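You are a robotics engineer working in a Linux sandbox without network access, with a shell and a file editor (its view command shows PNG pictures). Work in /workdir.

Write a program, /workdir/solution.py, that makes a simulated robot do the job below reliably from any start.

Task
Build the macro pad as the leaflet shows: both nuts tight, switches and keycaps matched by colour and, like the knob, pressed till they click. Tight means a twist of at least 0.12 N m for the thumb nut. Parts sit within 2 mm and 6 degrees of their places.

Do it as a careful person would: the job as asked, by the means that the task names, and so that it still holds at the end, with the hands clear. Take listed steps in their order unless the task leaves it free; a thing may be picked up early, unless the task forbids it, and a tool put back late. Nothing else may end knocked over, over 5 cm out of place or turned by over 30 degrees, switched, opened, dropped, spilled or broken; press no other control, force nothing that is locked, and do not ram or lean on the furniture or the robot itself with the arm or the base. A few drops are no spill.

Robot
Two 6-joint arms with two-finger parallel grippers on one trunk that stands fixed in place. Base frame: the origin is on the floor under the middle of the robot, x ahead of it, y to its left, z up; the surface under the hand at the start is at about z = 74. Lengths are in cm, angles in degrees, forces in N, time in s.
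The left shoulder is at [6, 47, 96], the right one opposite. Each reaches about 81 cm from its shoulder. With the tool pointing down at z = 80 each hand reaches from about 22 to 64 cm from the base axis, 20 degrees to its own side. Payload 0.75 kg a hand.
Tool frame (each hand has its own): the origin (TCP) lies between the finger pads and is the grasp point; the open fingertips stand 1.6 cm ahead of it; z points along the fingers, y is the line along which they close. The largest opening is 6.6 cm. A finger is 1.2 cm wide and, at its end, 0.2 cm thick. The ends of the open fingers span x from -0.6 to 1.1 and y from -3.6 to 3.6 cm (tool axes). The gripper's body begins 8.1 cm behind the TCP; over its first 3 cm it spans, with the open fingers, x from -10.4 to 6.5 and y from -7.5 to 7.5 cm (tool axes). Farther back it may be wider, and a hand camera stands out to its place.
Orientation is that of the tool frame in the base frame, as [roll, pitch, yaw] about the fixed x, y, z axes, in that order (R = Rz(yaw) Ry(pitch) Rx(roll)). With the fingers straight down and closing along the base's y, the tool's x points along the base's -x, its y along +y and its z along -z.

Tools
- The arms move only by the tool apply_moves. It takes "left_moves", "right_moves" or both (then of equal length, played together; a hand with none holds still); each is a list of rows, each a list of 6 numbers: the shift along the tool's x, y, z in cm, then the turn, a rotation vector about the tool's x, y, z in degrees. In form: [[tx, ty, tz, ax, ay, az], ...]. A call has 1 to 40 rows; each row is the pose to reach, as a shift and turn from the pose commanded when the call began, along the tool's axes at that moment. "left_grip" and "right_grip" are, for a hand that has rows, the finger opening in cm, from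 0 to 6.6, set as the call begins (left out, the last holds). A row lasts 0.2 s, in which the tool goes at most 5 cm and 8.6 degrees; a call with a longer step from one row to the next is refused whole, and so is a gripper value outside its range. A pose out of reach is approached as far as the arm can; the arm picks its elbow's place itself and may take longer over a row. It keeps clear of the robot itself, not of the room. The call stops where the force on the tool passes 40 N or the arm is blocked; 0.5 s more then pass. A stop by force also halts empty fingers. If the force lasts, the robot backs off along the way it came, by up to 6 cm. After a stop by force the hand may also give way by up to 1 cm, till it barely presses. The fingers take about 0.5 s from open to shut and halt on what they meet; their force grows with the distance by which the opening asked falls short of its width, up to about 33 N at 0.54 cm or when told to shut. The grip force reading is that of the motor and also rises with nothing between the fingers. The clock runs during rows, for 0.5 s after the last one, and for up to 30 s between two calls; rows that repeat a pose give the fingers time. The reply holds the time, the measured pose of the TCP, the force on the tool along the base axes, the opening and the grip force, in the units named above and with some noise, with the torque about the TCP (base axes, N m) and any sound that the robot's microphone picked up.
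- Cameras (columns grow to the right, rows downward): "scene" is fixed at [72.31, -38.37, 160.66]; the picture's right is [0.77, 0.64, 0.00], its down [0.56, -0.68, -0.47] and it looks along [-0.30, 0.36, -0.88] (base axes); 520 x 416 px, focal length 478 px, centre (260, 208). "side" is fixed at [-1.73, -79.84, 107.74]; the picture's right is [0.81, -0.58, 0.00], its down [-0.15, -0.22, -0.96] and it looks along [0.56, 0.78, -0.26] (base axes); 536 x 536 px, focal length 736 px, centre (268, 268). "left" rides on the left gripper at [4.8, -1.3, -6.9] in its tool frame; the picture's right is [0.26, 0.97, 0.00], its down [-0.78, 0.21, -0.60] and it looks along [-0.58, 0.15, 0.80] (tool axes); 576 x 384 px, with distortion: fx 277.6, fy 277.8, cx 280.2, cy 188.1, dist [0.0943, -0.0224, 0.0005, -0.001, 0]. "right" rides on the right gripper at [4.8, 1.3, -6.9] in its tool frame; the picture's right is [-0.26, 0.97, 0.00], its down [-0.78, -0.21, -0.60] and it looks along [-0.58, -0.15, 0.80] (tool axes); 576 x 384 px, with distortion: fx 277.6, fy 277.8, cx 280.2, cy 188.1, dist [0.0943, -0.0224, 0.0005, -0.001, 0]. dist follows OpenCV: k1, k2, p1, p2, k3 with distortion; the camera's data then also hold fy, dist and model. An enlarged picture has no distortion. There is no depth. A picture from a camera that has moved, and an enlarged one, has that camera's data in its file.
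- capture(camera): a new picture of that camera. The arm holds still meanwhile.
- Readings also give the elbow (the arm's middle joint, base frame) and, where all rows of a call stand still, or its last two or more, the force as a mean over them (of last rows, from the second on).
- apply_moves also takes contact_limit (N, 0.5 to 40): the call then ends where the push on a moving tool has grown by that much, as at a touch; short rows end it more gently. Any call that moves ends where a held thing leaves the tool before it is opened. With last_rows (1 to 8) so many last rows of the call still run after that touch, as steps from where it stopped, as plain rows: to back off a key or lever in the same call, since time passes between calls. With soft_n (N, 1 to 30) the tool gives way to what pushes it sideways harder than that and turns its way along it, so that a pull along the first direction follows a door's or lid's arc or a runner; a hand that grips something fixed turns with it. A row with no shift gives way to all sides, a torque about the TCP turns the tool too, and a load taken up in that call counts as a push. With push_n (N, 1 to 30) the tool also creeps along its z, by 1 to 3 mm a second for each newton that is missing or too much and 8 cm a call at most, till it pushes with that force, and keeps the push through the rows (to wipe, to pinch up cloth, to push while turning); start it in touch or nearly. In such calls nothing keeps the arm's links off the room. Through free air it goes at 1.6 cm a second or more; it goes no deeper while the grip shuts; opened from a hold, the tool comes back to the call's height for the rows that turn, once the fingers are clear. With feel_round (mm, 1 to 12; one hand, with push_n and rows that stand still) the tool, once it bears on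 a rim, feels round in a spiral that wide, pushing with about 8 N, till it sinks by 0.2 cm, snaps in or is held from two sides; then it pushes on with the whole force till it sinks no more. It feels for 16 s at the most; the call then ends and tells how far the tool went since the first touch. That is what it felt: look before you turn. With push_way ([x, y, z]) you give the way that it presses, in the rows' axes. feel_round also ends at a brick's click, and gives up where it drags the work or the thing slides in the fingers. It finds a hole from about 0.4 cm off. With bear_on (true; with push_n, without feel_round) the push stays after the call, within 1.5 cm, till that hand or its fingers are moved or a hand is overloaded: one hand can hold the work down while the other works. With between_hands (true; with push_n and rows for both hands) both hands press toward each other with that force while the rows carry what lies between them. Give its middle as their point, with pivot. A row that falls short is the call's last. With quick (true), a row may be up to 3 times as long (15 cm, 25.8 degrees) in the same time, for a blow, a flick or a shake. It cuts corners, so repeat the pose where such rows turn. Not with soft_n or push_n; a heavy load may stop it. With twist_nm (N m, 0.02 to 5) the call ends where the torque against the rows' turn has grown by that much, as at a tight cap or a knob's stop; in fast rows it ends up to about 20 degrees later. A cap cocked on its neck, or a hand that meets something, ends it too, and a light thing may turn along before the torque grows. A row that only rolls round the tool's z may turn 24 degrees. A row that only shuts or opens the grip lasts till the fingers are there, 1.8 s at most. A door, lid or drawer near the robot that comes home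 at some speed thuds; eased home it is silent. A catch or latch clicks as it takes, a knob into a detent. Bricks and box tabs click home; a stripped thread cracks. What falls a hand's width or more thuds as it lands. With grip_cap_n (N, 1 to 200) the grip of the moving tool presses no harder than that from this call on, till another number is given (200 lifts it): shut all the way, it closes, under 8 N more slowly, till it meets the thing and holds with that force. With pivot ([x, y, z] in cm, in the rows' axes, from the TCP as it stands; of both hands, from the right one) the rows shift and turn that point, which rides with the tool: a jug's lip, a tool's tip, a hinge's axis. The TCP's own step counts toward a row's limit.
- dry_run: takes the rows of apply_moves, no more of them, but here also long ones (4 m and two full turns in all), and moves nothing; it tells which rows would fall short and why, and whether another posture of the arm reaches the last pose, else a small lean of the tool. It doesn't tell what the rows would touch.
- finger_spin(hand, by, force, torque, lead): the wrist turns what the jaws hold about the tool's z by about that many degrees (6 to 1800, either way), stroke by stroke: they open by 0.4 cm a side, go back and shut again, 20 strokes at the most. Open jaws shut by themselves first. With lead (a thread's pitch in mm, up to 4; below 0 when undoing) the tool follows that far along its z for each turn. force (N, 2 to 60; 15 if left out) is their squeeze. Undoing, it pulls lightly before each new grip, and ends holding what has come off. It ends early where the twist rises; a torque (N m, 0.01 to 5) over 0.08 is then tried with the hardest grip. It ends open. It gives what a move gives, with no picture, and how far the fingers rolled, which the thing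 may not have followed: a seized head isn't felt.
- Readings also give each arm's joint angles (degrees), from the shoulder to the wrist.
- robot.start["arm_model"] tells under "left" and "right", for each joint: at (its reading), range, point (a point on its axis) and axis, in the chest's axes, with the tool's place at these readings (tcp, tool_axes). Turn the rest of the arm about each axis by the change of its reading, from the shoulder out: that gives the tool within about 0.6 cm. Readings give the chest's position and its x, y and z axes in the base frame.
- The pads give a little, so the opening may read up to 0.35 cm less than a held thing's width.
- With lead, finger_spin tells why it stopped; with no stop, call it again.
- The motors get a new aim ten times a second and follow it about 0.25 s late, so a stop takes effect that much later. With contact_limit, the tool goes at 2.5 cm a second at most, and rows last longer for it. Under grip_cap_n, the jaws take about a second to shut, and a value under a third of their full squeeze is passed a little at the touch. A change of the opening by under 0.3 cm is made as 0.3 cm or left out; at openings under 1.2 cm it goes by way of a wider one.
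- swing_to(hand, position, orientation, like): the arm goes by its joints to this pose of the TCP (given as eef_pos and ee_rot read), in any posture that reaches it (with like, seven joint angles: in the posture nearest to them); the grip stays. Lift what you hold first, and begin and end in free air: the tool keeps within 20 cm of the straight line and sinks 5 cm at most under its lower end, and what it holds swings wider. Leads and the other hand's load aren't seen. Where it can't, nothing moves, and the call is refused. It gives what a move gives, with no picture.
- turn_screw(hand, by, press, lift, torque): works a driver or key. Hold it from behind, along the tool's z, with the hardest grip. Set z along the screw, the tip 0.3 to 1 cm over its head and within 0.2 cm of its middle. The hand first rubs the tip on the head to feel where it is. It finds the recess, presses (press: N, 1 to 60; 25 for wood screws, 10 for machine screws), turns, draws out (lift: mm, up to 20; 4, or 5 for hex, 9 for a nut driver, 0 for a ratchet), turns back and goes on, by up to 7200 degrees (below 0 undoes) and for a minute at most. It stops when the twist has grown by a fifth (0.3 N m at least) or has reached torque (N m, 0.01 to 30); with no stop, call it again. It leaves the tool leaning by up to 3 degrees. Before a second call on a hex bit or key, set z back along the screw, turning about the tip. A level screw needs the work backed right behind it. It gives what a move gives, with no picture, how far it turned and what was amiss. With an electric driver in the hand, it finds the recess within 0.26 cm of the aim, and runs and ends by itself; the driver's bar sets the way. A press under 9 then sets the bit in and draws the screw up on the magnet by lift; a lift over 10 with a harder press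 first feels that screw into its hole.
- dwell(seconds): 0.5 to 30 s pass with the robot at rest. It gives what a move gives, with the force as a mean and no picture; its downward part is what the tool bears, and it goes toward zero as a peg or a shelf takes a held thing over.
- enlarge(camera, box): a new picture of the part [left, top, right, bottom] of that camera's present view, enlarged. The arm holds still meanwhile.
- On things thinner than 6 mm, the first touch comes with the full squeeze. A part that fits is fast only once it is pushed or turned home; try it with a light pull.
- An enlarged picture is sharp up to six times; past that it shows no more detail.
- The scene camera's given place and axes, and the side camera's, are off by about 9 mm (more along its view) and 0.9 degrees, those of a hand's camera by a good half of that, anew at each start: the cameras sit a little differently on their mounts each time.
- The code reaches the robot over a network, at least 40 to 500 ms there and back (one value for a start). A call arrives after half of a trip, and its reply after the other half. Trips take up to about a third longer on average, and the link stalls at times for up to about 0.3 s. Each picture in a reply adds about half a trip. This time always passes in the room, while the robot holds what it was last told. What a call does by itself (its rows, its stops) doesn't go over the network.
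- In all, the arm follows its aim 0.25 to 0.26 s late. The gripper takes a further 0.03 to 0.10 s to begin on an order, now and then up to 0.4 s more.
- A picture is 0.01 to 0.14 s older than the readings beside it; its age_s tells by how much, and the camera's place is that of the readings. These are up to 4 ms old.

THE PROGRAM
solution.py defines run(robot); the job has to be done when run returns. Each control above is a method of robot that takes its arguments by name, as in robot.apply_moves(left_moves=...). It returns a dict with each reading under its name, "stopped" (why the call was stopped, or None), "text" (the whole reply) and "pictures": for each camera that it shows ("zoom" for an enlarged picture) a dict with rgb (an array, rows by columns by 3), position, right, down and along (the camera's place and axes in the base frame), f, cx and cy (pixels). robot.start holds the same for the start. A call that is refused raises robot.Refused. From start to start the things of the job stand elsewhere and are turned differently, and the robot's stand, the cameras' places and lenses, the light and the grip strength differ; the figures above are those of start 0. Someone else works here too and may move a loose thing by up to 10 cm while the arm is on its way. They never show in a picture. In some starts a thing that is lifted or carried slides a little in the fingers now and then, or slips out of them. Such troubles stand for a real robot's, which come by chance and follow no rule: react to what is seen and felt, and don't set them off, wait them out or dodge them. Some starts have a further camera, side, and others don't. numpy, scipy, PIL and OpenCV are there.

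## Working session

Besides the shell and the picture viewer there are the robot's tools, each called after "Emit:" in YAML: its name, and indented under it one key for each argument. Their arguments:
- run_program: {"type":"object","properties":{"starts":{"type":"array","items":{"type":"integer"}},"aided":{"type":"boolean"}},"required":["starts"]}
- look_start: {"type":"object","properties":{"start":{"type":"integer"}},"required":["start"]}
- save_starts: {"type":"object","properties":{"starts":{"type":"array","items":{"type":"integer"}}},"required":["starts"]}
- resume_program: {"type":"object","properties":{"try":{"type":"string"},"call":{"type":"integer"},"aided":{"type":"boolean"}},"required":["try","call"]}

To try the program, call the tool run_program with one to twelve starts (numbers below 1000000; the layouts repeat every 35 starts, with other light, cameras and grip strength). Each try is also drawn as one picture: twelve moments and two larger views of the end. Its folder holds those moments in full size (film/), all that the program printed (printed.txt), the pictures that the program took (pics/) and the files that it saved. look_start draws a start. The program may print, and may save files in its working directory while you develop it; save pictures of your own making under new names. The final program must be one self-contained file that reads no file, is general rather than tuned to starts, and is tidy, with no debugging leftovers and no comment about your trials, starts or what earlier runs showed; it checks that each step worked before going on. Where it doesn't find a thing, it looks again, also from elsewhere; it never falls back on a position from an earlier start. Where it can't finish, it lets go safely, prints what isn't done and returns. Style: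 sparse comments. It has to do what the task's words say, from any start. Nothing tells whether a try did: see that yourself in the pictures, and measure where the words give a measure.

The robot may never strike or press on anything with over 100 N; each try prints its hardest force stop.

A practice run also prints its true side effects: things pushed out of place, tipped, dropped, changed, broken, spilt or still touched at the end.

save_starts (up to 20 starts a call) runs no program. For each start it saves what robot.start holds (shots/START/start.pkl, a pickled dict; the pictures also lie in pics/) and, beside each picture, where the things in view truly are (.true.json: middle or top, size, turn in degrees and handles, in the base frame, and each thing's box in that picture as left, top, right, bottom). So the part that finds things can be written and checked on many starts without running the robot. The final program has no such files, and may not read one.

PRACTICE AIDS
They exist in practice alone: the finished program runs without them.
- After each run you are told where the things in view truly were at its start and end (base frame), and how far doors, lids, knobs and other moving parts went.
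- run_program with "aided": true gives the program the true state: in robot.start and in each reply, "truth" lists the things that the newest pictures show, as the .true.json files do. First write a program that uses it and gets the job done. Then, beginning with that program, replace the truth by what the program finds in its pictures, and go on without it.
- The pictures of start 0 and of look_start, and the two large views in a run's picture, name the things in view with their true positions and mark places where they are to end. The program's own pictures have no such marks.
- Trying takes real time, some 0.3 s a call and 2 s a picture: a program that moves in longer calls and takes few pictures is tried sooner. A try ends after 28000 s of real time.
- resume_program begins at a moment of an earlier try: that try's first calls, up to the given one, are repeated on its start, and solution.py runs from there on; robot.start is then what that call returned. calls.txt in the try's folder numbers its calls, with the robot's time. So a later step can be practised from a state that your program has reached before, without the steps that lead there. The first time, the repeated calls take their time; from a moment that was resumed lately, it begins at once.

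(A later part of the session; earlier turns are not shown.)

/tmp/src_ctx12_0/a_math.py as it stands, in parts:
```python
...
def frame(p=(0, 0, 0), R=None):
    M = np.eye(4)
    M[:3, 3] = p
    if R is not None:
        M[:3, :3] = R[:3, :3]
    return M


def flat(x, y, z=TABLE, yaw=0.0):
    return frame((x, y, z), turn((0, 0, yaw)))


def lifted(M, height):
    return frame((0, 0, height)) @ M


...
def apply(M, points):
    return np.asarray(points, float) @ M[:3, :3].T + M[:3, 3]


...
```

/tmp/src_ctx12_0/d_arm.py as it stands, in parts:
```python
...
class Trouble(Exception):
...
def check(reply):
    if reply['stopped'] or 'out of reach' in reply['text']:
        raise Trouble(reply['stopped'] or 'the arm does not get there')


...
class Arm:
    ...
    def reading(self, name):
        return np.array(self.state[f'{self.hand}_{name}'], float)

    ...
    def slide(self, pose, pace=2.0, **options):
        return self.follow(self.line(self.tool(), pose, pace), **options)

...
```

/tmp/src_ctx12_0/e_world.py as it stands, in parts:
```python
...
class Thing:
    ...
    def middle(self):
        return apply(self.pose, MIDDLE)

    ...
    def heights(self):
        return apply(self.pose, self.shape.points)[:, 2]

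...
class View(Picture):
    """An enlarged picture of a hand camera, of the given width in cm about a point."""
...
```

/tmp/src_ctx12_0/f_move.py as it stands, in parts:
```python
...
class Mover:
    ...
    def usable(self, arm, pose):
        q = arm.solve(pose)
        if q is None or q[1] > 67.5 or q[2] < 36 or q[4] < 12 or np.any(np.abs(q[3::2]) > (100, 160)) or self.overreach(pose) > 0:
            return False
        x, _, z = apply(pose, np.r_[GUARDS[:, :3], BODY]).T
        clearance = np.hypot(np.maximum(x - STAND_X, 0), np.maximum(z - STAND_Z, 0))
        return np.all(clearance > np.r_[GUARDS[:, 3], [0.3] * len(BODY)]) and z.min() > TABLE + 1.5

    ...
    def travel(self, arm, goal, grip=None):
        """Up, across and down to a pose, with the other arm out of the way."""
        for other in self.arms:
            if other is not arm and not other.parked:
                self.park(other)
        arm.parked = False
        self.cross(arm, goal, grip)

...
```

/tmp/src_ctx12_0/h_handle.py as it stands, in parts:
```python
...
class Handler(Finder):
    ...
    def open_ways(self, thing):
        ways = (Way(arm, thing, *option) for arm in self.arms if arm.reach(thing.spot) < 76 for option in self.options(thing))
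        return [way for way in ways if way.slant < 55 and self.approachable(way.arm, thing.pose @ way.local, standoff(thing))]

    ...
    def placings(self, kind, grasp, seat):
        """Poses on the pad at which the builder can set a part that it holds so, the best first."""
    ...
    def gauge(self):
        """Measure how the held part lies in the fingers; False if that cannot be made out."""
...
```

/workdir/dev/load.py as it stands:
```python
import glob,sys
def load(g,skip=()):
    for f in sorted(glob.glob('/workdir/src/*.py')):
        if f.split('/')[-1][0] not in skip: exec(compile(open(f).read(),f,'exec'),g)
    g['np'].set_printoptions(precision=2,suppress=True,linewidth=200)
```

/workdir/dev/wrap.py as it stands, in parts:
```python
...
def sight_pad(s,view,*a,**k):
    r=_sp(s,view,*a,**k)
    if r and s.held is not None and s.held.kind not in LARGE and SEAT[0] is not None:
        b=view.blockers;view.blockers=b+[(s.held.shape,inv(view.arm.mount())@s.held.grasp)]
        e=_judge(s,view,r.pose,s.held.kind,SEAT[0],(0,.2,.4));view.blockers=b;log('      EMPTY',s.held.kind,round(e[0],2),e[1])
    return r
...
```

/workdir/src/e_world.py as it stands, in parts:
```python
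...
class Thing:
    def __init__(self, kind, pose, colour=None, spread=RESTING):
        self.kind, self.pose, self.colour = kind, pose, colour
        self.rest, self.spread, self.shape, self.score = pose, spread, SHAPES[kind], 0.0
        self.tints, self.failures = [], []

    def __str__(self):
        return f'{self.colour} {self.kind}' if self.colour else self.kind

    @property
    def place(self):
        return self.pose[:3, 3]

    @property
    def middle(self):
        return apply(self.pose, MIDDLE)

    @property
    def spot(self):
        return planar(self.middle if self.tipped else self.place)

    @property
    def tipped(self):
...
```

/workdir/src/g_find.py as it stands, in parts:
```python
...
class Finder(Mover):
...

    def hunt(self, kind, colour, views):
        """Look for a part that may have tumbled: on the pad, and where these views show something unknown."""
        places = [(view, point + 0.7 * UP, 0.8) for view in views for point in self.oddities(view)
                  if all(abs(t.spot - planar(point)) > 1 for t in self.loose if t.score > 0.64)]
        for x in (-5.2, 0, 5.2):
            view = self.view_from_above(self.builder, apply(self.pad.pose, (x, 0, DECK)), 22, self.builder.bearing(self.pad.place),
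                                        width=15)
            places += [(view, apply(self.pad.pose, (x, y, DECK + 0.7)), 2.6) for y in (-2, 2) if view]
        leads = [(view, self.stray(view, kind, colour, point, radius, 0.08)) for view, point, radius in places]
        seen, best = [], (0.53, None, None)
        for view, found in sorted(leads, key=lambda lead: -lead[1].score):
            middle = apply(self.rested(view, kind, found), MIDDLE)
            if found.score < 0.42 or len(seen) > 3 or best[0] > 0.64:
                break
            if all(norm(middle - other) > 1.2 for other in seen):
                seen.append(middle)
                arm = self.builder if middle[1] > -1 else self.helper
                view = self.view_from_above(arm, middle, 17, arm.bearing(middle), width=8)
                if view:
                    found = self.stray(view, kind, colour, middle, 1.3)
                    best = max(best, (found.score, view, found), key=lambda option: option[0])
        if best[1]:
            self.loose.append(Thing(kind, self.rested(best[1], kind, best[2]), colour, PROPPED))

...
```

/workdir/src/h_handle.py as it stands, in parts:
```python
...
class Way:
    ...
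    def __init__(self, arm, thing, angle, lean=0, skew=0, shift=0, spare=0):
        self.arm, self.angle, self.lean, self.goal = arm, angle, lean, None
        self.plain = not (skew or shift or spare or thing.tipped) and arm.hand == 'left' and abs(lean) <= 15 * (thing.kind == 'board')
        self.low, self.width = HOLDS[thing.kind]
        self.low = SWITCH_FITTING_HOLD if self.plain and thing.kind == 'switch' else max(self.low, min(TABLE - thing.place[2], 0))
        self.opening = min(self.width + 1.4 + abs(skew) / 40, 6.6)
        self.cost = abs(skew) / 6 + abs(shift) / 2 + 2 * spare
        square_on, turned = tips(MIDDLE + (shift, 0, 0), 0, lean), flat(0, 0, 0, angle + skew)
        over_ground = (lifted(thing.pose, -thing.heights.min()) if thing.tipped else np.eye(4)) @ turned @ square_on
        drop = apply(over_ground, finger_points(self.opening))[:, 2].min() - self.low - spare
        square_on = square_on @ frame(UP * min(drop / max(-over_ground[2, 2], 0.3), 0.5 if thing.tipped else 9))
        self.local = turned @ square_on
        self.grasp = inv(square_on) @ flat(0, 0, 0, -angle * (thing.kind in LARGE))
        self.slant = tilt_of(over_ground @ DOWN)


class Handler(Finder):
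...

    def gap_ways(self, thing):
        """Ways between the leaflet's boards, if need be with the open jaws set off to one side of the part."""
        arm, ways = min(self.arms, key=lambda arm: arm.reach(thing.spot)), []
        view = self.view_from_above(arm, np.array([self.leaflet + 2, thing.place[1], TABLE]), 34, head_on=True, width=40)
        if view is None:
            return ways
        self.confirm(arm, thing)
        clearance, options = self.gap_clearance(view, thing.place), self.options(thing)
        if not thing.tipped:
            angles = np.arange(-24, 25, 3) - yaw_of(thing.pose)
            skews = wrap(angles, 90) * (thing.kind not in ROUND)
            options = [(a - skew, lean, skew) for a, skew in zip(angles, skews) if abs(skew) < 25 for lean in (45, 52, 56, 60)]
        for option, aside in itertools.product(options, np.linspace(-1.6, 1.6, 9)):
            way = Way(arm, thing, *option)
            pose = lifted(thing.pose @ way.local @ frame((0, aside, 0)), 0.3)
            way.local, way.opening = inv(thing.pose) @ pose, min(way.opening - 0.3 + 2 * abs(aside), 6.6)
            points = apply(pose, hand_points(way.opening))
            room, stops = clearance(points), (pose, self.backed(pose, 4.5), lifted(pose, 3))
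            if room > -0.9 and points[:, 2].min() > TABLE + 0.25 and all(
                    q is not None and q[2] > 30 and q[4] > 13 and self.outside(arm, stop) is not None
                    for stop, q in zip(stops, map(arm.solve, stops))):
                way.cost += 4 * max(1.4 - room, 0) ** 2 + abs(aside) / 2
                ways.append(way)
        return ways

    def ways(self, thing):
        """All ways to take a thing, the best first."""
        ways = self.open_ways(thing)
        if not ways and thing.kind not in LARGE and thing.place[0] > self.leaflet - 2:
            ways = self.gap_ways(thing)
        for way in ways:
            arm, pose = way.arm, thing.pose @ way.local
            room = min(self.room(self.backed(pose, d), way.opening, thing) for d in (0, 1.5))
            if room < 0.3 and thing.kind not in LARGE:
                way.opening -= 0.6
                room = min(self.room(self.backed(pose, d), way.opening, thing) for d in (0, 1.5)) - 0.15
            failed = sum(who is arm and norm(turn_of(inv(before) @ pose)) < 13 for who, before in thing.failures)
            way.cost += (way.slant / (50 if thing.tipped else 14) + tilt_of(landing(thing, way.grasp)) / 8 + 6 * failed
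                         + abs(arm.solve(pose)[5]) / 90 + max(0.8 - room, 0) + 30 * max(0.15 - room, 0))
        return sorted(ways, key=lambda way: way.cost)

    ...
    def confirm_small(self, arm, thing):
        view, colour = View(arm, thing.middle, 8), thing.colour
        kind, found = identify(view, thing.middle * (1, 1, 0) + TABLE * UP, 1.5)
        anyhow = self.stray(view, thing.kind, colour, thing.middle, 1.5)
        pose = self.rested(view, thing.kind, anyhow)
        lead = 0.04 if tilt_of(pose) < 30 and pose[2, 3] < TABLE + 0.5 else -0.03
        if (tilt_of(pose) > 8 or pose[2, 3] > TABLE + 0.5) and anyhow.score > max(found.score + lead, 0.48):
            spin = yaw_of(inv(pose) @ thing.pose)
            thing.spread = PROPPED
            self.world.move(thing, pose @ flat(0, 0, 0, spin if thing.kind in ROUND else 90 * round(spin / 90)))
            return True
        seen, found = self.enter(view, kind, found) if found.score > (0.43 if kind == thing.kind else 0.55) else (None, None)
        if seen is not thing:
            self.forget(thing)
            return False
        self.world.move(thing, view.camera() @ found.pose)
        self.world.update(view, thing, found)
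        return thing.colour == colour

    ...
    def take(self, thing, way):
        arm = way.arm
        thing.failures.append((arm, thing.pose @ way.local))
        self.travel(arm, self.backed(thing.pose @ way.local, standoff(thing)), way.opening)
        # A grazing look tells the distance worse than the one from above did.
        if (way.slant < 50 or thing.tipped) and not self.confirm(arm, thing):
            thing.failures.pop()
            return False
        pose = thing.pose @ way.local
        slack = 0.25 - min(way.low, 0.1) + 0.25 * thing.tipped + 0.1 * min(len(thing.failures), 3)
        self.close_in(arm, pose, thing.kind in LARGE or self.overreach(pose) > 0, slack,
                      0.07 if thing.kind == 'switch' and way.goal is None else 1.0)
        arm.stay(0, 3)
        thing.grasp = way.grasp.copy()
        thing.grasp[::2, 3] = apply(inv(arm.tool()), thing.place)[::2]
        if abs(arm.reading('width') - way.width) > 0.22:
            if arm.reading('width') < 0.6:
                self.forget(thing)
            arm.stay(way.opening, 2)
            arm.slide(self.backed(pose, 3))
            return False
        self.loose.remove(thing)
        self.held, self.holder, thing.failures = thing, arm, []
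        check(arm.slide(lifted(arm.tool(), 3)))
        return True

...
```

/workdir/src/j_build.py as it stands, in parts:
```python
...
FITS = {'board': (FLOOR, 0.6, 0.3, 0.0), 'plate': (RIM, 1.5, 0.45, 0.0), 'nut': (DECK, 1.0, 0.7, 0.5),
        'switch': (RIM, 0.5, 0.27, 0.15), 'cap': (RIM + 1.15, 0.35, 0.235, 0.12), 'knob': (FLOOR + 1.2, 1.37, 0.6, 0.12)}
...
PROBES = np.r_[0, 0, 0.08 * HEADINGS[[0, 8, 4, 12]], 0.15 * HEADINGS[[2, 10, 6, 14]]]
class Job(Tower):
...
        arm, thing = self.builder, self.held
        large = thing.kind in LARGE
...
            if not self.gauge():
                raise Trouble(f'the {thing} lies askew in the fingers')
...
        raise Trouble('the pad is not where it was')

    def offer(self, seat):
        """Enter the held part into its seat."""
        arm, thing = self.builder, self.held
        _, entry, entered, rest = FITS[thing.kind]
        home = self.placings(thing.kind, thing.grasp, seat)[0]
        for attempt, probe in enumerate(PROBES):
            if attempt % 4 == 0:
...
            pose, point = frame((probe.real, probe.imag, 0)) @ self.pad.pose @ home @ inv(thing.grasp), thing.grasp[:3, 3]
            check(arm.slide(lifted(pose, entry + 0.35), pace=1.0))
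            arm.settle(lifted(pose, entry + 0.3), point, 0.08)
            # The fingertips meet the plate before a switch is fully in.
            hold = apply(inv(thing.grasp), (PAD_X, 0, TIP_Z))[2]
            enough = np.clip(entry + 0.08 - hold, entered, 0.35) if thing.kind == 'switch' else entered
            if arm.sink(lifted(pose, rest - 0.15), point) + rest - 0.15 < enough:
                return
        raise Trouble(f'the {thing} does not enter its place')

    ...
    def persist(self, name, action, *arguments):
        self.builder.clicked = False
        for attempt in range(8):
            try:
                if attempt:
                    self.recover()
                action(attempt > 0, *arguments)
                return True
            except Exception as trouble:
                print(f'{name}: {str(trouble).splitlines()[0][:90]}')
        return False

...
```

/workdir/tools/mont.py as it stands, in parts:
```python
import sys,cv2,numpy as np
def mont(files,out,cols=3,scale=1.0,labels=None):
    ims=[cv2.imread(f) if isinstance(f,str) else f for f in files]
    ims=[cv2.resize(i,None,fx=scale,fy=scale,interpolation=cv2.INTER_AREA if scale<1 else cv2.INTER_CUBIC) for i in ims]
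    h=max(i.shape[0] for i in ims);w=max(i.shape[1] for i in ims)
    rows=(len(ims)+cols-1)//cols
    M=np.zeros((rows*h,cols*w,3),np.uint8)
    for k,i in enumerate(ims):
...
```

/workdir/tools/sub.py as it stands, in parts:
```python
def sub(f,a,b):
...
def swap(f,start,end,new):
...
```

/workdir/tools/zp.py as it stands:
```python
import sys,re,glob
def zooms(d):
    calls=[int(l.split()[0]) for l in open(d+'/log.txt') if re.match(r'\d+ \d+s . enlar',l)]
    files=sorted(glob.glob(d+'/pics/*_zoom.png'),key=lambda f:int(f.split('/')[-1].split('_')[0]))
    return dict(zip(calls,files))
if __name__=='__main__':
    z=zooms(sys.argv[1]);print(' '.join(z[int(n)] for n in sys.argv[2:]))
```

```bash
cd /workdir && cat src/f_move.py src/i_tow.py; cat dev/droptest.py
```

```text
# ---------------------------------------------------------------- moving about

BODY = np.array([(x, y, -7.5) for x in (-2.8, 2.8) for y in (-7.6, 0, 7.6)]
                + [(x, y, z) for x, z in ((-12.2, -11), (-10.8, -8), (5.5, -6.5), (6.5, -8.1)) for y in (-2.5, 2.5)])
# Balls (centre, radius) that the controller keeps clear of the robot's stand.
GUARDS = np.array([(x, side * y, z, r) for x, y, z, r in ((-0.7, 2.2, -4, 5.2), (0.3, 6, -8, 3)) for side in (-1, 1)])
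STAND_X, STAND_Z = 17.0, 84.3
LEAFLET_SLOPE, LEAFLET_TOP = 0.57, 103.0


def finger_points(opening):
    return np.array([(PAD_X - 0.07 * h + x * (0.5 + 0.28 * h), side * (opening / 2 + y * (0.18 + 0.45 * h)), TIP_Z - h)
                     for side in (-1, 1) for h in (0, 0.6, 1.2, 2.2, 4) for x in (-1, 0, 1) for y in (0, 1)])


OPEN_FINGERS = finger_points(6.6)


def hand_points(opening):
    """The hand in detail: the rail, the fingers with their roots, and the cameras."""
    rail = itertools.product((-1.9, 1.9), np.linspace(-7.6, 7.6, 39), (-7.1, -9.6))
    roots = itertools.product((-2.3, 2.3), np.array([-1, 1]) * (opening / 2 + 2.8), (-4.1, -7.1))
    return np.vstack([*rail, *roots, finger_points(opening), BODY[6:]])


class Mover:
    def __init__(self, robot):
        self.state = dict(robot.start)
        self.arms = self.builder, self.helper = Arm(robot, self.state, 'left'), Arm(robot, self.state, 'right')
        self.world = World(self.arms)
        self.loose, self.hints, self.filled = [], [], []
        self.pad = self.tray = self.held = self.holder = None
        self.leaflet, self.stage, self.searches, self.nuts = 56.0, 0, 0, [None, None]

    def things(self):
        return self.loose + [self.pad] * (self.pad is not None)

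    def overreach(self, pose, points=BODY, spare=2.4):
        """How far the hand's body would stand in the leaflet."""
        x, _, z = apply(pose, points).T
        return (x + spare - self.leaflet - LEAFLET_SLOPE * (z - TABLE) - 3 * np.maximum(z - LEAFLET_TOP, 0)).max()

    def outside(self, arm, pose):
        """Drawn back and up till the whole hand is in front of the leaflet's boards."""
        depth = max(self.overreach(pose), self.overreach(pose, OPEN_FINGERS, 1.6), 0)
        poses = [frame(np.array([-1, 0, rise]) * depth / (1 + LEAFLET_SLOPE * rise)) @ pose for rise in (0.7, 1.5, 4, 0)]
        return next((p for p in poses if arm.solve(p) is not None), None)

    def backed(self, pose, distance):
        """Drawn back along the fingers, or straight out of the gap between the leaflet's boards."""
        return frame(-distance * pose[:3, 2] * (1, self.overreach(pose) <= 0, 1)) @ pose

    def usable(self, arm, pose):
        q = arm.solve(pose)
        if q is None or q[1] > 67.5 or q[2] < 36 or q[4] < 12 or np.any(np.abs(q[3::2]) > (100, 160)) or self.overreach(pose) > 0:
            return False
        x, _, z = apply(pose, np.r_[GUARDS[:, :3], BODY]).T
        clearance = np.hypot(np.maximum(x - STAND_X, 0), np.maximum(z - STAND_Z, 0))
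        return np.all(clearance > np.r_[GUARDS[:, 3], [0.3] * len(BODY)]) and z.min() > TABLE + 1.5

    def room(self, pose, opening, but=None):
        """The least distance between the hand and the things."""
        points = apply(pose, np.r_[finger_points(opening), BODY])
        near = [t for t in self.things() if t is not but and t.margin(planar(points)).min() < 1.5]
        return min([t.distance(points) for t in near] + [1.5])

    def level(self, poses):
        """The height of the TCP at which the hand and its load pass over everything along these poses."""
        points = np.r_[finger_points(6.6 * (self.held is None))[::5], BODY]
        if self.held is not None:
            points = np.r_[points, apply(self.held.grasp, self.held.shape.points)]
        points = np.array([apply(pose, points) - (0, 0, pose[2, 3]) for pose in poses])
        skyline = np.full(points.shape[:2], TABLE + (1.7 if self.held else 4.0))
        for thing in self.things():
            skyline = np.maximum(skyline, thing.heights.max() * (thing.margin(planar(points)) < 3))
        return (skyline + 1.1 - points[..., 2]).max()

    def travel(self, arm, goal, grip=None):
        """Up, across and down to a pose, with the other arm out of the way."""
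        for other in self.arms:
            if other is not arm and not other.parked:
                self.park(other)
        arm.parked = False
        self.cross(arm, goal, grip)

    def park(self, arm):
        self.cross(arm, downward((26, np.sign(arm.shoulder[1]) * 40, 98)))
        arm.parked = True

    def cross(self, arm, goal, grip=None):
        start, end = self.outside(arm, arm.tool()), self.outside(arm, goal)
        if end is None:
            raise Trouble(f'the {arm.hand} hand cannot reach {goal[:3, 3].round(1)}')
        if start is not None and norm(gap(start, arm.tool())) > 0.4:
            check(arm.slide(start))
        inward = arm.line(end, goal, 1.0) if norm(gap(end, goal)) > 0.2 else []
        start, goal = arm.tool(), end
        first, last = arm.joints(), arm.solve(goal)
        level = self.level([arm.tool(q) for q in np.linspace(first, last, 30)])
        rise, sink = (max(level - pose[2, 3], 0) for pose in (start, goal))
        up = arm.line(start, lifted(start, rise)) if rise > 0.3 else [first]
        down = arm.line(lifted(goal, sink), goal) if sink > 0.3 else [last]
        marks = [arm.tool(q) for q in np.linspace(up[-1], down[0], 9)]
        hops = np.array([gap(a, b) for a, b in zip(marks, marks[1:])])
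        need = 8 * max(np.linalg.norm(hops[:, :3], axis=1).max() / 3, np.linalg.norm(hops[:, 3:], axis=1).max() / 6)
        across = []
        for share in easing(need):
            q = up[-1] + (down[0] - up[-1]) * share
            pose = arm.tool(q)
            pose[2, 3] = marks[0][2, 3] + (marks[-1][2, 3] - marks[0][2, 3]) * share
            mended = self.outside(arm, pose)
            across.append(q if mended is None else arm.solve(mended))
        check(arm.follow(up + across + down + inward, grip=grip))

    def view_from_above(self, arm, point, distance, yaw=0.0, head_on=False, **framing):
        """A view as steep as the arm can manage; None if it cannot get one."""
        for slant in range(12, 60, 4):
            pose = arm.vantage(point, distance, yaw, slant, head_on)
            if self.usable(arm, pose) and self.overreach(pose, OPEN_FINGERS, 1.6) <= 0:
                self.travel(arm, pose, None if self.held else 6.6)
                return View(arm, point, **framing)
        return None


# ---------------------------------------------------------------- bringing the case within reach

WHEELBASE, STRIDE = 13.2, 1.5
HEADINGS = np.exp(2j * np.pi * np.arange(16) / 16)
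LANDMARKS = planar([*SEATS.values(), ENCODER, *STUDS])


def tow_paths(centre, axis, steps=14):
    """The case trails a stud like a trailer: its centre, axis and that stud by start, stud, heading and step."""
    end = np.array([-1, 1])[:, None]
    forward = axis[:, None, None] * end * np.ones(len(HEADINGS))
    hitch, track = centre[:, None, None] + STUDS[1][0] * forward, []
    for _ in range(steps):
        hitch = hitch + STRIDE * HEADINGS
        forward = forward * np.exp(1j * STRIDE / WHEELBASE * (HEADINGS / forward).imag)
        track.append((hitch - STUDS[1][0] * forward, forward * end, hitch))
    return np.moveaxis(track, 0, -1)


class Tower(Handler):
    def shortfall(self, centre, axis):
        """How far the seats of a case so placed lie outside the builder's working area."""
        spots = np.asarray(centre)[..., None] + np.asarray(axis)[..., None] * LANDMARKS
        return np.max([self.builder.reach(spots) - REACH, 24 - spots.real, spots.real - self.leaflet + 8], (0, -1))

    def tow_plans(self):
        """First legs of the cheapest tows in one or two legs: the stud, its course, and the case's poses."""
        things, half = [self.tray, *self.loose], self.pad.half
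        tolls = np.array([1000] + [{'plate': 1000, 'board': 25}.get(t.kind, 6) for t in self.loose])
        rims = [t.rim() if t.kind in (*LARGE, 'tray') else np.array([t.spot]) for t in things]
        start = np.array([self.pad.spot]), np.exp(1j * np.radians([yaw_of(self.pad.pose)]))
        needs = [min(margin(rim, *start, half).min() - 0.3, 1.2 if len(rim) > 1 else 2.3) for rim in rims]

        def leg(centre, axis, swept):
            centre, axis, hitch = tow_paths(centre, axis)
            room = np.stack([margin(rim, centre[..., None], axis[..., None], half).min(-1) for rim in rims], -1)
            swept = np.logical_or.accumulate(room < needs, 3) | swept[:, None, None, None]
            nose = centre.real + half[0] * np.abs(axis.real) + half[1] * np.abs(axis.imag)
            reach = np.min([np.maximum.accumulate(arm.reach(hitch), -1) for arm in self.arms], 0)
            pushed = np.maximum(-(HEADINGS[:, None] / (hitch - centre)).real * STUDS[1][0] - 0.4, 0)
            strain = 0.35 + 2 * pushed + 100 * (np.diff(nose, prepend=nose[..., :1]) > 0) * (nose > self.leaflet - 1)
            cost = 4 + np.cumsum(strain + 100 * (reach > 69) + 100 * (hitch.real < 23), -1)
            crowded = (np.maximum(2.8 - room, 0) * ~swept) @ [8 * (t.kind in LARGE) for t in things]
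            total = cost + swept @ tolls + crowded + 15 * np.maximum(self.shortfall(centre, axis) + 0.5, 0)
            return centre, axis, hitch, swept, cost, total

        centre, axis, hitch, swept, cost, best = (a[0] for a in leg(*start, np.zeros((1, len(things)), bool)))
        onward = (cost + swept @ tolls < best.min()) & (np.arange(cost.shape[-1]) % 2 == 1)
        last = leg(centre[onward], axis[onward], swept[onward])
        second = (last[5] + cost[onward][:, None, None, None]).reshape(onward.sum(), cost.size)
        direct, slots = best.copy(), np.cumsum(onward).reshape(best.shape) - 1
        best[onward] = np.minimum(best[onward], second.min(1))
        for end, heading, k in zip(*np.unravel_index(np.argsort(best, None)[:60], best.shape)):
            track = list(zip(centre[end, heading, :k + 1], axis[end, heading, :k + 1]))
            if best[end, heading, k] < direct[end, heading, k]:
                slot = slots[end, heading, k]
                *choice, n = np.unravel_index(second[slot].argmin(), best.shape)
                track += zip(last[0][(slot, *choice)][:n + 1], last[1][(slot, *choice)][:n + 1])
            poses = [flat(c.real, c.imag, TABLE, np.degrees(np.angle(a))) for c, a in track]
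            in_way = [t for t, hit in zip(things, swept[end, heading, k]) if hit]
            if self.tray not in in_way:
                yield end, HEADINGS[heading] * STRIDE * (k + 1), poses, in_way

    def pinches(self, end, course):
        """An arm and its tool's pose, in the pad's frame, that can pinch this stud and draw it along."""
        nut = self.nuts[end] is not None
        foot = (DECK + 0.1 if self.stage > 1 else RIM + 0.1) + 0.3 * nut
        for lean, angle, arm in itertools.product((0, 15, 30, 42, 50), (0, -20, 20, -40, 40, -65, 65, -90, 90), self.arms):
            slope = np.radians(lean)
            point = apply(self.pad.pose, (*STUDS[end], foot + 0.2 + 0.5 * np.sin(slope)))
            pose = tips(point, arm.bearing(point) + angle, lean) @ frame((0, 0, 0.2 * np.sin(slope)))
            if self.room(pose, 3.0 if nut else 2.2) > 0.1 and all(
                    self.approachable(arm, frame((s.real, s.imag, 0)) @ pose) for s in course * np.linspace(0, 1, 4)):
                return arm, inv(self.pad.pose) @ pose, 3.0 if nut else 2.2
        return None

    def check_pad(self):
        view = self.view_from_above(self.builder, self.pad.place, 26, self.builder.bearing(self.pad.place), width=26)
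        if not (view and self.sight_pad(view, 3.0, range(-16, 17, 8)) or self.seek(self.pad, 10) or self.seek(self.pad, 18)):
            raise Trouble('the case is not to be found')

    def tow(self, arm, local, opening, course, poses):
        self.travel(arm, self.backed(self.pad.pose @ local, 6), opening)
        before = self.pad.spot
        if not self.sight_pad(View(arm, self.pad.place + RIM * UP, 22), 2.0) or abs(self.pad.spot - before) > 1.5:
            return self.check_pad()
        self.close_in(arm, self.pad.pose @ local)
        arm.stay(0, 3)
        start = arm.tool()
        if arm.reading('width') > 0.2:
            arm.slide(frame((course.real, course.imag, 0)) @ start, pace=0.7, loaded=True)
            arm.play([arm.joints()])
        strides = round(abs(planar(arm.tool()[:3, 3] - start[:3, 3])) / STRIDE)
        arm.stay(opening + 0.6, 2)
        self.world.move(self.pad, [self.pad.pose, *poses][min(strides, len(poses))])
        check(arm.slide(self.backed(arm.tool(), 4)))
        self.check_pad()

    def bring_pad(self):
        """Draw the case into the builder's working area, first clearing what lies in its way."""
        for _ in range(16):
            if self.shortfall(self.pad.spot, np.exp(1j * np.radians(yaw_of(self.pad.pose)))) < 1.2:
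                return
            for end, course, poses, in_way in self.tow_plans():
                pinch = self.pinches(end, course)
                if pinch:
                    break
            else:
                raise Trouble('the case cannot be drawn within reach')
            if not in_way:
                self.tow(*pinch, course, poses)
                continue
            way = self.choose(in_way[0], shunned=[Thing('case', pose) for pose in poses])
            if self.take(in_way[0], way):
                self.put_down(way.goal)
            else:
                self.follow_hints()
        raise Trouble('the case does not come within reach')
import sys; sys.path.insert(0,'/workdir/dev')
from load import load; load(globals()); exec(open('/workdir/dev/wrap.py').read())
trace(Job,'take','put_down','tow','find_large','survey','offer','persist','recover','press','hunt','locate')
DUE=[None];JOB=[None]
_follow=Arm.follow
def follow(s,path,**k):
    job=JOB[0]
    if DUE[0] is not None and job.held is not None and job.held.kind not in LARGE and SEAT[0] is not None and len(path)>12:
        P=[s.tool(q) for q in path];over=[job.pad.margin(planar(p[:3,3]))<0.1 for p in P]
        ks=[i for i in range(3,len(path)-1) if over[i]==DUE[0]] or [len(path)-2]
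        i=int(RNG.choice(ks));DUE[0]=None;_follow(s,path[:i-1],**k);s.play(path[i-1:i+2],grip=s.reading('width')+1.2);s.stay(0,3)
        log('## DROP',job.held,P[i][:3,3],'over pad'*bool(over[i]));dump(job,f'{NCALL[0]}_drop.pk');raise Trouble('injected drop')
    return _follow(s,path,**k)
Arm.follow=follow
def nut(job,again,end):
    arm,seat,heights=job.builder,frame((*STUDS[end],DECK)),(0,.25,.5,.75)
    job.begin(again,seat,1)
    if not again or job.inspect('nut',seat,heights) is None:
        job.fetch('nut',None,seat);job.offer(seat);job.let_go(1.0)
    h=job.inspect('nut',seat,heights)
    if h is None:raise Trouble('nut not on stud')
    job.nuts[end]=True;job.mount('nut',lifted(seat,h))
def run(robot):
    global RNG
    job=JOB[0]=Job(robot);RNG=np.random.default_rng(int(abs(robot.start['left_eef_pos'][0])*1000))
    st=list(job.steps());st=st[:3]+[('nut',functools.partial(nut,job),0)]+st[5:9]+st[12:15]+st[19:]
    try:
        for k,a in enumerate(st):
            if k:dump(job,f'{NCALL[0]}_s{k}.pkl')
            SEAT[0]=None;DUE[0]=bool(RNG.random()<0.4) if k>2 and RNG.random()<0.8 else None
            n=NCALL[0];ok=job.persist(*a);log('== STEP',a[0],ok,NCALL[0]-n)
            if not ok:
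                print('FAILED',a[0]);DUE[0]=None
                if k<3:break
                job.recover()
            if not k:listing(job)
        job.withdraw()
    except Cap:print('CAP')
    print('end cpu',round(time.process_time()),'real',round(time.time()-T0))
```

```bash
cd /workdir && cp -r src /tmp/src_ctx12_0 && cat > /tmp/e1.py <<'EOF'
from sub import *
swap('j_build', "    def offer(self, seat):", "            pose, point = frame((probe.real", '''    def take_aim(self, home):
        """Measure the held part and the pad just over the seat; a large part is held aside to clear the view."""
        arm, thing = self.builder, self.held
        large = thing.kind in LARGE
        above = lifted(self.pad.pose @ home @ inv(thing.grasp), FITS[thing.kind][1] + 3)
        asides = [above @ frame((x, y, 0)) for y in (7.5, -8.5) for x in (0, 3, -3)] * large
        for pose in [aside for aside in asides if self.usable(arm, aside)][::2] or [above]:
            self.travel(arm, pose)
            if not self.gauge():
                raise Trouble(f'the {thing} lies askew in the fingers')
            if self.sight_pad(View(arm, apply(self.pad.pose, home[:3, 3]), 24 if large else 12)):
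                return check(arm.slide(above)) if large else None
        raise Trouble('the pad is not where it was')

    def offer(self, seat):
        """Enter the held part into its seat."""
        arm, thing = self.builder, self.held
        _, entry, entered, rest = FITS[thing.kind]
        home = self.placings(thing.kind, thing.grasp, seat)[0]
        for attempt, probe in enumerate(PROBES):
            if attempt % 4 == 0:
                self.take_aim(home)
''')
EOF
PYTHONPATH=tools python /tmp/e1.py; cat tools/sub.py; sed -n 10,50p src/j_build.py; cat dev/driver.py; cat dev/wrap.py; cat tools/show.sh
```

```text
def sub(f,a,b):
    f={'a':'a_math','b':'b_shapes','c':'c_fit','d':'d_arm','e':'e_world','f':'f_move','g':'g_find','h':'h_handle','i':'i_build'}.get(f,f)
    f=f if '.' in f else f'/workdir/src/{f}.py'
    s=open(f).read();assert s.count(a)==1,(f,a[:60],s.count(a));open(f,'w').write(s.replace(a,b))
def swap(f,start,end,new):
    f={'a':'a_math','b':'b_shapes','c':'c_fit','d':'d_arm','e':'e_world','f':'f_move','g':'g_find','h':'h_handle','i':'i_build'}.get(f,f)
    f=f if '.' in f else f'/workdir/src/{f}.py'
    s=open(f).read();assert s.count(start)==1,(f,start,s.count(start));a=s.index(start);b=s.index(end,a+1) if end else len(s);open(f,'w').write(s[:a]+new+s[b:])
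STROKE, TIGHT = (140, -115), 0.175
PROBES = np.r_[0, 0, 0.08 * HEADINGS[[0, 8, 4, 12]], 0.15 * HEADINGS[[2, 10, 6, 14]]]


class Job(Tower):
    def take_aim(self, home):
        """Measure the held part and the pad just over the seat; a large part is held aside to clear the view."""
        arm, thing = self.builder, self.held
        large = thing.kind in LARGE
        above = lifted(self.pad.pose @ home @ inv(thing.grasp), FITS[thing.kind][1] + 3)
        asides = [above @ frame((x, y, 0)) for y in (7.5, -8.5) for x in (0, 3, -3)] * large
        for pose in [aside for aside in asides if self.usable(arm, aside)][::2] or [above]:
            self.travel(arm, pose)
            if not self.gauge():
                raise Trouble(f'the {thing} lies askew in the fingers')
            if self.sight_pad(View(arm, apply(self.pad.pose, home[:3, 3]), 24 if large else 12)):
                return check(arm.slide(above)) if large else None
        raise Trouble('the pad is not where it was')

    def offer(self, seat):
        """Enter the held part into its seat."""
        arm, thing = self.builder, self.held
        _, entry, entered, rest = FITS[thing.kind]
        home = self.placings(thing.kind, thing.grasp, seat)[0]
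        for attempt, probe in enumerate(PROBES):
            if attempt % 4 == 0:
                self.take_aim(home)
            pose, point = frame((probe.real, probe.imag, 0)) @ self.pad.pose @ home @ inv(thing.grasp), thing.grasp[:3, 3]
            check(arm.slide(lifted(pose, entry + 0.35), pace=1.0))
            arm.settle(lifted(pose, entry + 0.3), point, 0.08)
            # The fingertips meet the plate before a switch is fully in.
            hold = apply(inv(thing.grasp), (PAD_X, 0, TIP_Z))[2]
            enough = np.clip(entry + 0.08 - hold, entered, 0.35) if thing.kind == 'switch' else entered
            if arm.sink(lifted(pose, rest - 0.15), point) + rest - 0.15 < enough:
                return
        raise Trouble(f'the {thing} does not enter its place')

    def hover(self, seat, height):
        """Stand the empty hand over a seat, its fingers closing across the rows of keys."""
        grasp = inv(tips(height * UP))
        pose = self.pad.pose @ self.placings('cap', grasp, seat)[0] @ inv(grasp)
import sys; sys.path.insert(0,'/workdir/dev')
from load import load; load(globals()); exec(open('/workdir/dev/wrap.py').read())
trace(Job,'take','put_down','tow','find_large','survey','offer','persist','recover','stroke','press')
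def run(robot):
    drive(Job(robot))
# dev wrapper: logging, overlays, snapshots. exec after load(globals())
import pickle,os,re,time,types,traceback
NAMES={'macro pad case':'case','circuit board':'board','switch plate':'plate','thumb nut':'nut','pad switch':'switch','pad keycap':'cap'}
NCALL=[0];DEPTH=[0];os.makedirs('ov',exist_ok=True);T0=time.time()
CAP=[1900]
class Cap(BaseException):pass
def log(*a):open('log.txt','a').write(' '.join(str(x) for x in a)+'\n')
def draw(pic,items,name=None,s=1):
    im=cv2.resize(pic.rgb[...,::-1],None,fx=s,fy=s,interpolation=cv2.INTER_CUBIC)
    for shape,pose in items:
        P,_,_=outline(pic,shape,pose,7,[i for i in items if i[0] is not shape])
        for u in (pic.project(apply(pose,P))+0.5)*s-0.5: cv2.circle(im,tuple(int(x*16) for x in u),12,(0,0,255),-1,cv2.LINE_AA,4)
    if name:cv2.imwrite(name,im)
    return im
def txt(r,h='left'):
    keep=[l for l in r['text'].split('\n') if not l.startswith(('left_','right_','chest','time')) and 'joints allow' not in l]
    return f"{r[h+'_eef_pos']} F{r[h+'_wrist_force']} Tz{r[h+'_ft_torque'][2]} w{r[h+'_width']} g{r[h+'_gripper_force']} "+' / '.join(k[:90] for k in keep)
_call=Arm.call
def call(s,name,**k):
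    if NCALL[0]>CAP[0]:raise Cap()
    r=_call(s,name,**k);NCALL[0]+=1
    a=' '.join(f'{x}={y:.2f}' if isinstance(y,float) else f'{x}={y}' if not x.endswith('_moves') else f'{len(y)}r' for x,y in k.items()).replace(s.hand+'_','')
    log(f"{NCALL[0]} {s.state['time']:.0f}s {s.hand[0]} {name[:5]} {a}",'-> '+txt({**s.state,**r},s.hand) if name!='enlarge' else '')
    return r
Arm.call=call
def kind_of(shape):return next((k for k,v in SHAPES.items() if v is shape),'pad')
def hook(name):
    f=globals()[name]
    def g(pic,*a,**k):
        DEPTH[0]+=1
        try:r=f(pic,*a,**k)
        finally:DEPTH[0]-=1
        if DEPTH[0]==0:
            if name=='identify':sh,best,P=SHAPES[r[0]],r[1],pic.local(frame(a[0]))
            else:sh,best,P=a[0],(r[0] if name=='search' else r),(a[1][0] if name=='search' else a[1])
            log('     ',name,kind_of(sh),round(best.score,2),best.count,gap(P,best.pose),tint_of(pic,r[0],best.pose) if name=='identify' and r[0] not in ROUND else '')
            pic.items={**getattr(pic,'items',{}),id(sh):(sh,best.pose)}
            if not hasattr(pic,'n'):pic.n=NCALL[0]
            draw(pic,list(pic.items.values()),f'ov/{pic.n}.jpg')
        return r
    globals()[name]=g
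for n in('fit','search','identify'):hook(n)
def quiet(f):
    def g(*a,**k):
        DEPTH[0]+=1
        try:return f(*a,**k)
        finally:DEPTH[0]-=1
    return g
_efe=quiet(end_for_end)
def end_for_end(*a):
    r=_efe(*a);log('      ENDS',round(r,3));return r
Finder.scan=quiet(Finder.scan)
_stray=quiet(Finder.stray)
def stray(s,view,kind,colour,middle,radius,grain=0.06):
    r=_stray(s,view,kind,colour,middle,radius,grain);P=s.rested(view,kind,r)
    if r.score>0.4 or grain<0.07:log('      stray',colour,kind,round(r.score,2),apply(P,MIDDLE),'tilt',round(tilt_of(P)),'wide'*(grain>0.07))
    if grain<0.07 and (tilt_of(P)>8 or r.score<0.5):draw(view,[(SHAPES[kind],r.pose)],f'ov/{NCALL[0]}s.jpg')
    return r
Finder.stray=stray
def trace(cls,*names,show=lambda r:r):
    for name in names:
        def make(f,name):
            def g(s,*a,**k):
                d=[str(x) if isinstance(x,(Thing,str,int,complex)) else x.hand if isinstance(x,Arm) else f'way({x.arm.hand} a{x.angle} l{x.lean} sl{x.slant:.0f} p{x.plain:d} o{x.opening:.1f} c{getattr(x,"cost",0):.1f} {None if x.goal is None else x.goal[:2,3]})' if isinstance(x,Way) else '' for x in a]
                log('>>',name,*d,f'[{time.time()-T0:.0f}]');r=f(s,*a,**k);log('<<',name,r if isinstance(r,(bool,float,str,Thing,np.ndarray,np.bool_)) else '');return r
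            return g
        setattr(cls,name,make(getattr(cls,name),name))
def register():
    m=sys.modules.setdefault('snap',types.ModuleType('snap'))
    for c in list(globals().values()):
        if isinstance(c,type) and c.__name__ in('Arm','World','Thing','Shape','View','Picture','Fit','Job','Way'):c.__module__='snap';setattr(m,c.__name__,c)
def dump(job,name):
    register();rb=job.builder.robot
    for a in job.arms:a.robot=None
    st={x:job.state.pop(x) for x in('pictures','truth') if x in job.state}
    pickle.dump((job,NCALL[0]),open(name,'wb'))
    for a in job.arms:a.robot=rb
    job.state.update(st)
def restore(name,robot):
    register();job,NCALL[0]=pickle.load(open(name,'rb'))
    for a in job.arms:a.robot=robot
    job.state.update(robot.start)
    for t in job.things()+[s[2] for s in job.world.sightings if s[2] is not None]:
        t.spread=PROPPED if t.spread[2]>1 else RESTING if np.array_equal(t.spread,RESTING) else t.spread
        if t is not job.pad:t.shape=SHAPES[t.kind]
        t.__dict__.setdefault('failures',[])
    [a.__dict__.setdefault('paper',np.zeros(2)) for a in job.arms];job.__dict__.setdefault('filled',[]);job.__dict__.setdefault('searches',0)
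    return job
def listing(job):
    log('things',' | '.join(f'{t} {t.place[:2].round(1)} {yaw_of(t.pose):.0f} {t.score:.2f}' for t in job.things()),'leaflet',job.leaflet)

_judge=quiet(Job.judge)
def judge(s,view,base,kind,seat,heights):
    r=_judge(s,view,base,kind,seat,heights);log('   INSPECT',kind,round(r[0],2),r[1],'clicked'*s.builder.clicked)
    draw(view,[(s.pad.shape,base),(SHAPES[kind],base@seat@step(r[1]))],f'ov/{NCALL[0]}.jpg');return r
Job.judge=judge
_offer=Job.offer;SEAT=[None]
def offer(s,seat):SEAT[0]=seat;return _offer(s,seat)
Job.offer=offer
_sp=Job.sight_pad
def sight_pad(s,view,*a,**k):
    r=_sp(s,view,*a,**k)
    if r and s.held is not None and s.held.kind not in LARGE and SEAT[0] is not None:
        b=view.blockers;view.blockers=b+[(s.held.shape,inv(view.arm.mount())@s.held.grasp)]
        e=_judge(s,view,r.pose,s.held.kind,SEAT[0],(0,.2,.4));view.blockers=b;log('      EMPTY',s.held.kind,round(e[0],2),e[1])
    return r
Job.sight_pad=sight_pad
_sink=Arm.sink
def sink(s,pose,point=(PAD_X,0,TIP_Z),**k):
    r=_sink(s,pose,point,**k);log('      sink',round(r,2),*s.miss(pose,point));return r
Arm.sink=sink
_print=print
def print(*a):_print(*a,NCALL);log('!!',*a);exc=sys.exc_info()[1];exc and not isinstance(exc,Trouble) and log(traceback.format_exc())
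def drive(job,first=0,last=99):
    try:
        for k,a in list(enumerate(job.steps()))[first:last]:
            if k:dump(job,f'{NCALL[0]}_s{k}.pkl')
            if not job.persist(*a):print('FAILED',a[0]);break
            if not k:listing(job)
        job.withdraw()
    except Cap:print('CAP')
    print('end cpu',round(time.process_time()),'real',round(time.time()-T0))

def pack(v):return dict(rgb=v.rgb,f=v.f,cx=v.c[0]+.5,cy=v.c[1]+.5,hand=v.arm.hand,q=v.q,opening=v.opening)
def unpack(job,d):
    v=View.__new__(View);Picture.__init__(v,d);v.arm=job.arms[d['hand']=='right'];v.q=d['q'];v.opening=d['opening']
    v.blockers=[(finger_shape(v.opening,0.06),inv(v.arm.mount()))];return v
show () 
{ 
    awk -v a=$2 -v b=$3 '{if($1+0>0 && $2 ~ /s$/)n=$1} n>=a && n<=b' runs/$1/log.txt | cut -c1-210
}
brief () { awk -v a=$2 -v b=$3 '{if($1+0>0 && $2 ~ /s$/)n=$1} n>=a && n<=b {if($0 ~ />> take|>> put_down|^!!|DROP|>> hunt|INSPECT (switch|cap|nut|knob)|== STEP|grip=0.00/ || ($0 ~ /stray|identify/ && $0 !~ /wide/)) print n": "$0}' runs/$1/log.txt | grep -v "RNG\|NCALL" | sed 's/  */ /g; s/\[[-0-9. ]*\] \[\([-0-9. ]*\)\]$/\1/' | cut -c1-150; }
```

```bash
cd /workdir && cat > /tmp/e2.py <<'EOF'
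from sub import *
sub('h', "        self.arm, self.angle, self.lean, self.goal = arm, angle, lean, None\n", "        self.arm, self.angle, self.lean, self.goal, self.doubt = arm, angle, lean, None, 0.22\n")
sub('h', "    def gap_ways(self, thing):", '''    def rough_ways(self, thing):
        """Ways to pinch a tumbled part from above, however it lies, just to bring it into the clear."""
        lump = Thing('knob', flat(*thing.middle[:2], max(thing.heights.min(), TABLE)))
        ways = self.open_ways(lump)
        for way in ways:
            way.local, way.plain, way.doubt = inv(thing.pose) @ lump.pose @ way.local, False, 0.9
            way.cost += 7 + way.slant / 14
        return ways

    def gap_ways(self, thing):''')
sub('h', """            ways = self.gap_ways(thing)
        for way in ways:
""", """            ways = self.gap_ways(thing)
        if thing.spread is PROPPED and thing.kind not in LARGE:
            ways += self.rough_ways(thing)
        for way in ways:
""")
sub('h', "        if abs(arm.reading('width') - way.width) > 0.22:", "        if abs(arm.reading('width') - way.width) > way.doubt:")
sub('h', "anyhow.score > max(found.score + lead, 0.48):", "anyhow.score > max(found.score + lead, self.bar - 0.05):")
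sub('g', "    def hunt(self, kind, colour, views):", '''    @property
    def bar(self):
        """The score that a tumbled part must reach; it comes down while searches fail."""
        return 0.53 - 0.03 * min(self.searches, 4)

    def hunt(self, kind, colour, views):''')
sub('g', "seen, best = [], (0.53, None, None)", "seen, best = [], (self.bar, None, None)")
sub('g', "if found.score < 0.42 or len(seen) > 3", "if found.score < self.bar - 0.11 or len(seen) > 3")
sub('j_build', "        self.builder.clicked = False\n        for attempt in range(8):", "        self.builder.clicked, self.searches = False, 0\n        for attempt in range(8):")
EOF
PYTHONPATH=tools python /tmp/e2.py && cat tools/off.py && ls runs/048_start142 | head -50; . tools/show.sh; brief 048_start142 600 900 | head -70
```

```text
import sys,glob,os;sys.path[:0]=['/workdir/dev','/workdir/tools']
from load import load;load(globals());os.chdir('/tmp');RAW={k:globals()[k] for k in('fit','search','identify','end_for_end')};exec(open('/workdir/dev/wrap.py').read());globals().update(RAW);os.chdir('/workdir');print=_print;log=lambda *a:None
from mont import mont
class RB:start={}
def survey_of(d):
    job=restore(d+'/job.pkl',RB());return job,[[unpack(job,v) for v in s] for s in pickle.load(open(d+'/survey.pkl','rb'))]
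import json
from zp import zooms
from PIL import Image
@functools.cache
def calls_of(d):
    return {int(l.split()[0]):l for l in open(d+'/log.txt') if re.match(r'\d+ \d+s ',l)},zooms(d)
def job_at(d,call):
    f=max((f for f in glob.glob(d+'/*_s*.pkl') if int(os.path.basename(f).split('_')[0])<=call),key=lambda f:int(os.path.basename(f).split('_')[0]))
    return restore(f,RB())
def view_of(d,call,job):
    L,z=calls_of(d);j=json.load(open(z[call].replace('.png','.json')));j['rgb']=np.array(Image.open(z[call]).convert('RGB'))
    arm=job.arms[L[call].split()[2]=='r'];cam=frame(j['position'],Rotation.from_matrix(np.c_[j['right'],j['down'],j['along']]).as_matrix())
    e=arm.errors;arm.errors=e*0;global LOWEST,HIGHEST;lo,hi=LOWEST,HIGHEST;LOWEST,HIGHEST=lo-99,hi+99;q=arm.solve(cam@inv(MOUNT[arm.hand]));LOWEST,HIGHEST=lo,hi;arm.errors=e
    k=max(c for c in L if c<call and ' w' in L[c] and L[c].split()[2]==arm.hand[0])
    return unpack(job,dict(j,hand=arm.hand,q=q,opening=float(re.search(r' w([-\d.]+)',L[k])[1])))
1005_drop.pk
1222_s11.pkl
1251_drop.pk
241_s2.pkl
277_s3.pkl
301_s4.pkl
311_drop.pk
399_s5.pkl
464_s6.pkl
496_drop.pk
619_s7.pkl
631_drop.pk
686_s8.pkl
724_drop.pk
77_s1.pkl
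880_s9.pkl
894_drop.pk
975_s10.pkl
calls.txt
film
film.png
log.txt
ov
pics
printed.txt
solution.py
605: INSPECT switch 0.53 [-0.02 -0.01 -0.25 -0.17 0.13 0.08] 
605: !! the red switch: no way to take the red switch
611: INSPECT switch 0.53 [-0.02 -0.01 -0.25 -0.34 -0.03 -0.14] 
611: !! the red switch: no way to take the red switch
617: INSPECT switch 0.53 [-0.02 -0. -0.25 0.29 0.12 0.02] 
617: !! the red switch: no way to take the red switch
617: == STEP the red switch False 153
617: !! FAILED the red switch
619: >> take pink switch way(left a270 l0 sl0 p1 o2.9 c0.4 None) [968]
621: identify switch 0.7 405 0.35 0.2 
621: stray pink switch 0.7 [31. -1.23 74.61] tilt 1 
627: 627 1129s l apply 3r grip=0.00 -> [30.9, -1.9, 75.93] F[-1.2, 2.7, 2.6] Tz0.02 w1.45 g30.7 
631: 631 1136s l apply 3r grip=0.00 -> [39.24, 5.53, 81.0] F[2.7, -2.6, -1.1] Tz0.01 w0.0 g24.2 
631: ## DROP pink switch [37.93 4.12 81.08] 
631: !! the pink switch: injected drop
638: INSPECT switch 0.35 [ 0.01 -0.04 0.1 -0.04 -0.16 0.22] 
642: >> take pink switch way(left a180 l0 sl0 p1 o2.9 c1.3 None) [1002]
644: identify switch 0.71 402 0.33 0.15
644: stray pink switch 0.72 [35.98 2.75 74.61] tilt 1 
650: 650 1172s l apply 3r grip=0.00 -> [35.42, 1.96, 76.0] F[-2.8, 2.5, 2.7] Tz-0.01 w1.45 g31.3 
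669: INSPECT switch 0.7 [ 0.02 0. 0.05 0.21 0.64 -0.22] 
686: INSPECT switch 0.69 [ 0.03 0.02 -0.08 0.4 0.28 -0.1 ] clicked
686: == STEP the pink switch True 67
686: >> take yellow cap way(right a0 l0 sl0 p0 o3.1 c0.4 [32. 3.]) [1089]
689: identify cap 0.83 176  0.09 -0.82
689: stray yellow cap 0.83 [ 46.17 -10.35 74.58] tilt 0 
693: 693 1244s r apply 3r grip=0.00 -> [46.23, -11.18, 75.69] F[-4.4, -3.2, 1.9] Tz0.01 w1.72 g31.3 
694: >> put_down [1104]
711: >> take yellow cap way(left a270 l0 sl0 p1 o3.1 c0.3 None) [1128]
714: identify cap 0.82 181  0.1 -0.81
714: stray yellow cap 0.81 [32.15 3.07 74.59] tilt 1 
720: 720 1293s l apply 3r grip=0.00 -> [32.12, 2.25, 75.78] F[-0.9, 0.2, 2.5] Tz0.01 w1.72 g31.0 
724: 724 1301s l apply 3r grip=0.00 -> [43.56, 13.86, 82.04] F[2.1, -3.0, -0.9] Tz0.03 w0.0 g23.1 
724: ## DROP yellow cap [43.1 13.39 81.95] over pad
724: !! the yellow cap: injected drop
731: INSPECT cap 0.46 [-0.01 0. 0.07 -4.94 -0.15 -0.86] 
735: >> hunt cap yellow [1164]
743: stray yellow cap 0.61 [40.56 9.97 74.83] tilt 106 
743: >> take yellow cap way(left a270 l90 sl16 p0 o2.5 c12.8 [32. 11.]) [1183]
745: identify nut 0.71 197 [-1.39 -1. 0.08 -0.34 0.29 -2.35] 
745: stray yellow cap 0.58 [40.52 9.96 74.87] tilt 101 
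749: >> hunt cap yellow [1198]
757: stray yellow cap 0.59 [40.51 10.05 75.42] tilt 107 
759: stray yellow cap 0.6 [40.47 10.07 75.5 ] tilt 106 
759: >> take yellow cap way(left a270 l66 sl40 p0 o3.1 c5.2 [32. 11.]) [1222]
761: identify nut 0.76 193 [-1.28 -1.12 -0.05 -0.57 0.3 -1.07] 
761: stray yellow cap 0.67 [40.51 10.04 74.9 ] tilt 107 
765: >> hunt cap yellow [1235]
773: stray yellow cap 0.6 [40.57 9.93 74.84] tilt 106 
775: stray yellow cap 0.6 [40.47 10.04 75.44] tilt 107 
775: >> take yellow cap way(left a270 l66 sl41 p0 o3.1 c5.2 [32. 11.]) [1255]
777: identify nut 0.77 195 [-1.27 -1.1 -0.06 -0.44 0.33 -0.23] 
777: stray yellow cap 0.69 [40.5 10.03 74.91] tilt 107 
781: >> hunt cap yellow [1268]
789: stray yellow cap 0.6 [40.56 9.96 74.84] tilt 107 
791: stray yellow cap 0.61 [40.56 9.97 74.83] tilt 106 
791: >> take yellow cap way(left a270 l90 sl16 p0 o2.5 c12.9 [32. 11.]) [1287]
793: identify knob 0.65 253 [-1.43 -1.08 -0.86 -0.83 0.34 -2.83] 
793: stray yellow cap 0.56 [40.53 9.94 74.87] tilt 101 
797: >> hunt cap yellow [1299]
805: stray yellow cap 0.57 [40.54 9.92 74.86] tilt 102 
805: >> take yellow cap way(left a270 l90 sl12 p0 o2.5 c10.2 [32. 11.]) [1315]
807: identify nut 0.65 205 [-1.33 -0.98 0.06 0.04 -0.81 -0.05] 
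807: stray yellow cap 0.54 [40.51 9.91 74.87] tilt 100 
811: >> hunt cap yellow [1328]
819: stray yellow cap 0.59 [40.56 9.95 74.84] tilt 106 
821: stray yellow cap 0.62 [40.48 10.03 75.42] tilt 106 
821: >> take yellow cap way(left a270 l66 sl40 p0 o3.1 c5.2 [32. 11.]) [1354]
823: identify nut 0.78 194 [-1.29 -1.09 -0.07 -0.51 0.37 1.57] 
823: stray yellow cap 0.67 [40.5 10.05 74.91] tilt 108 
```

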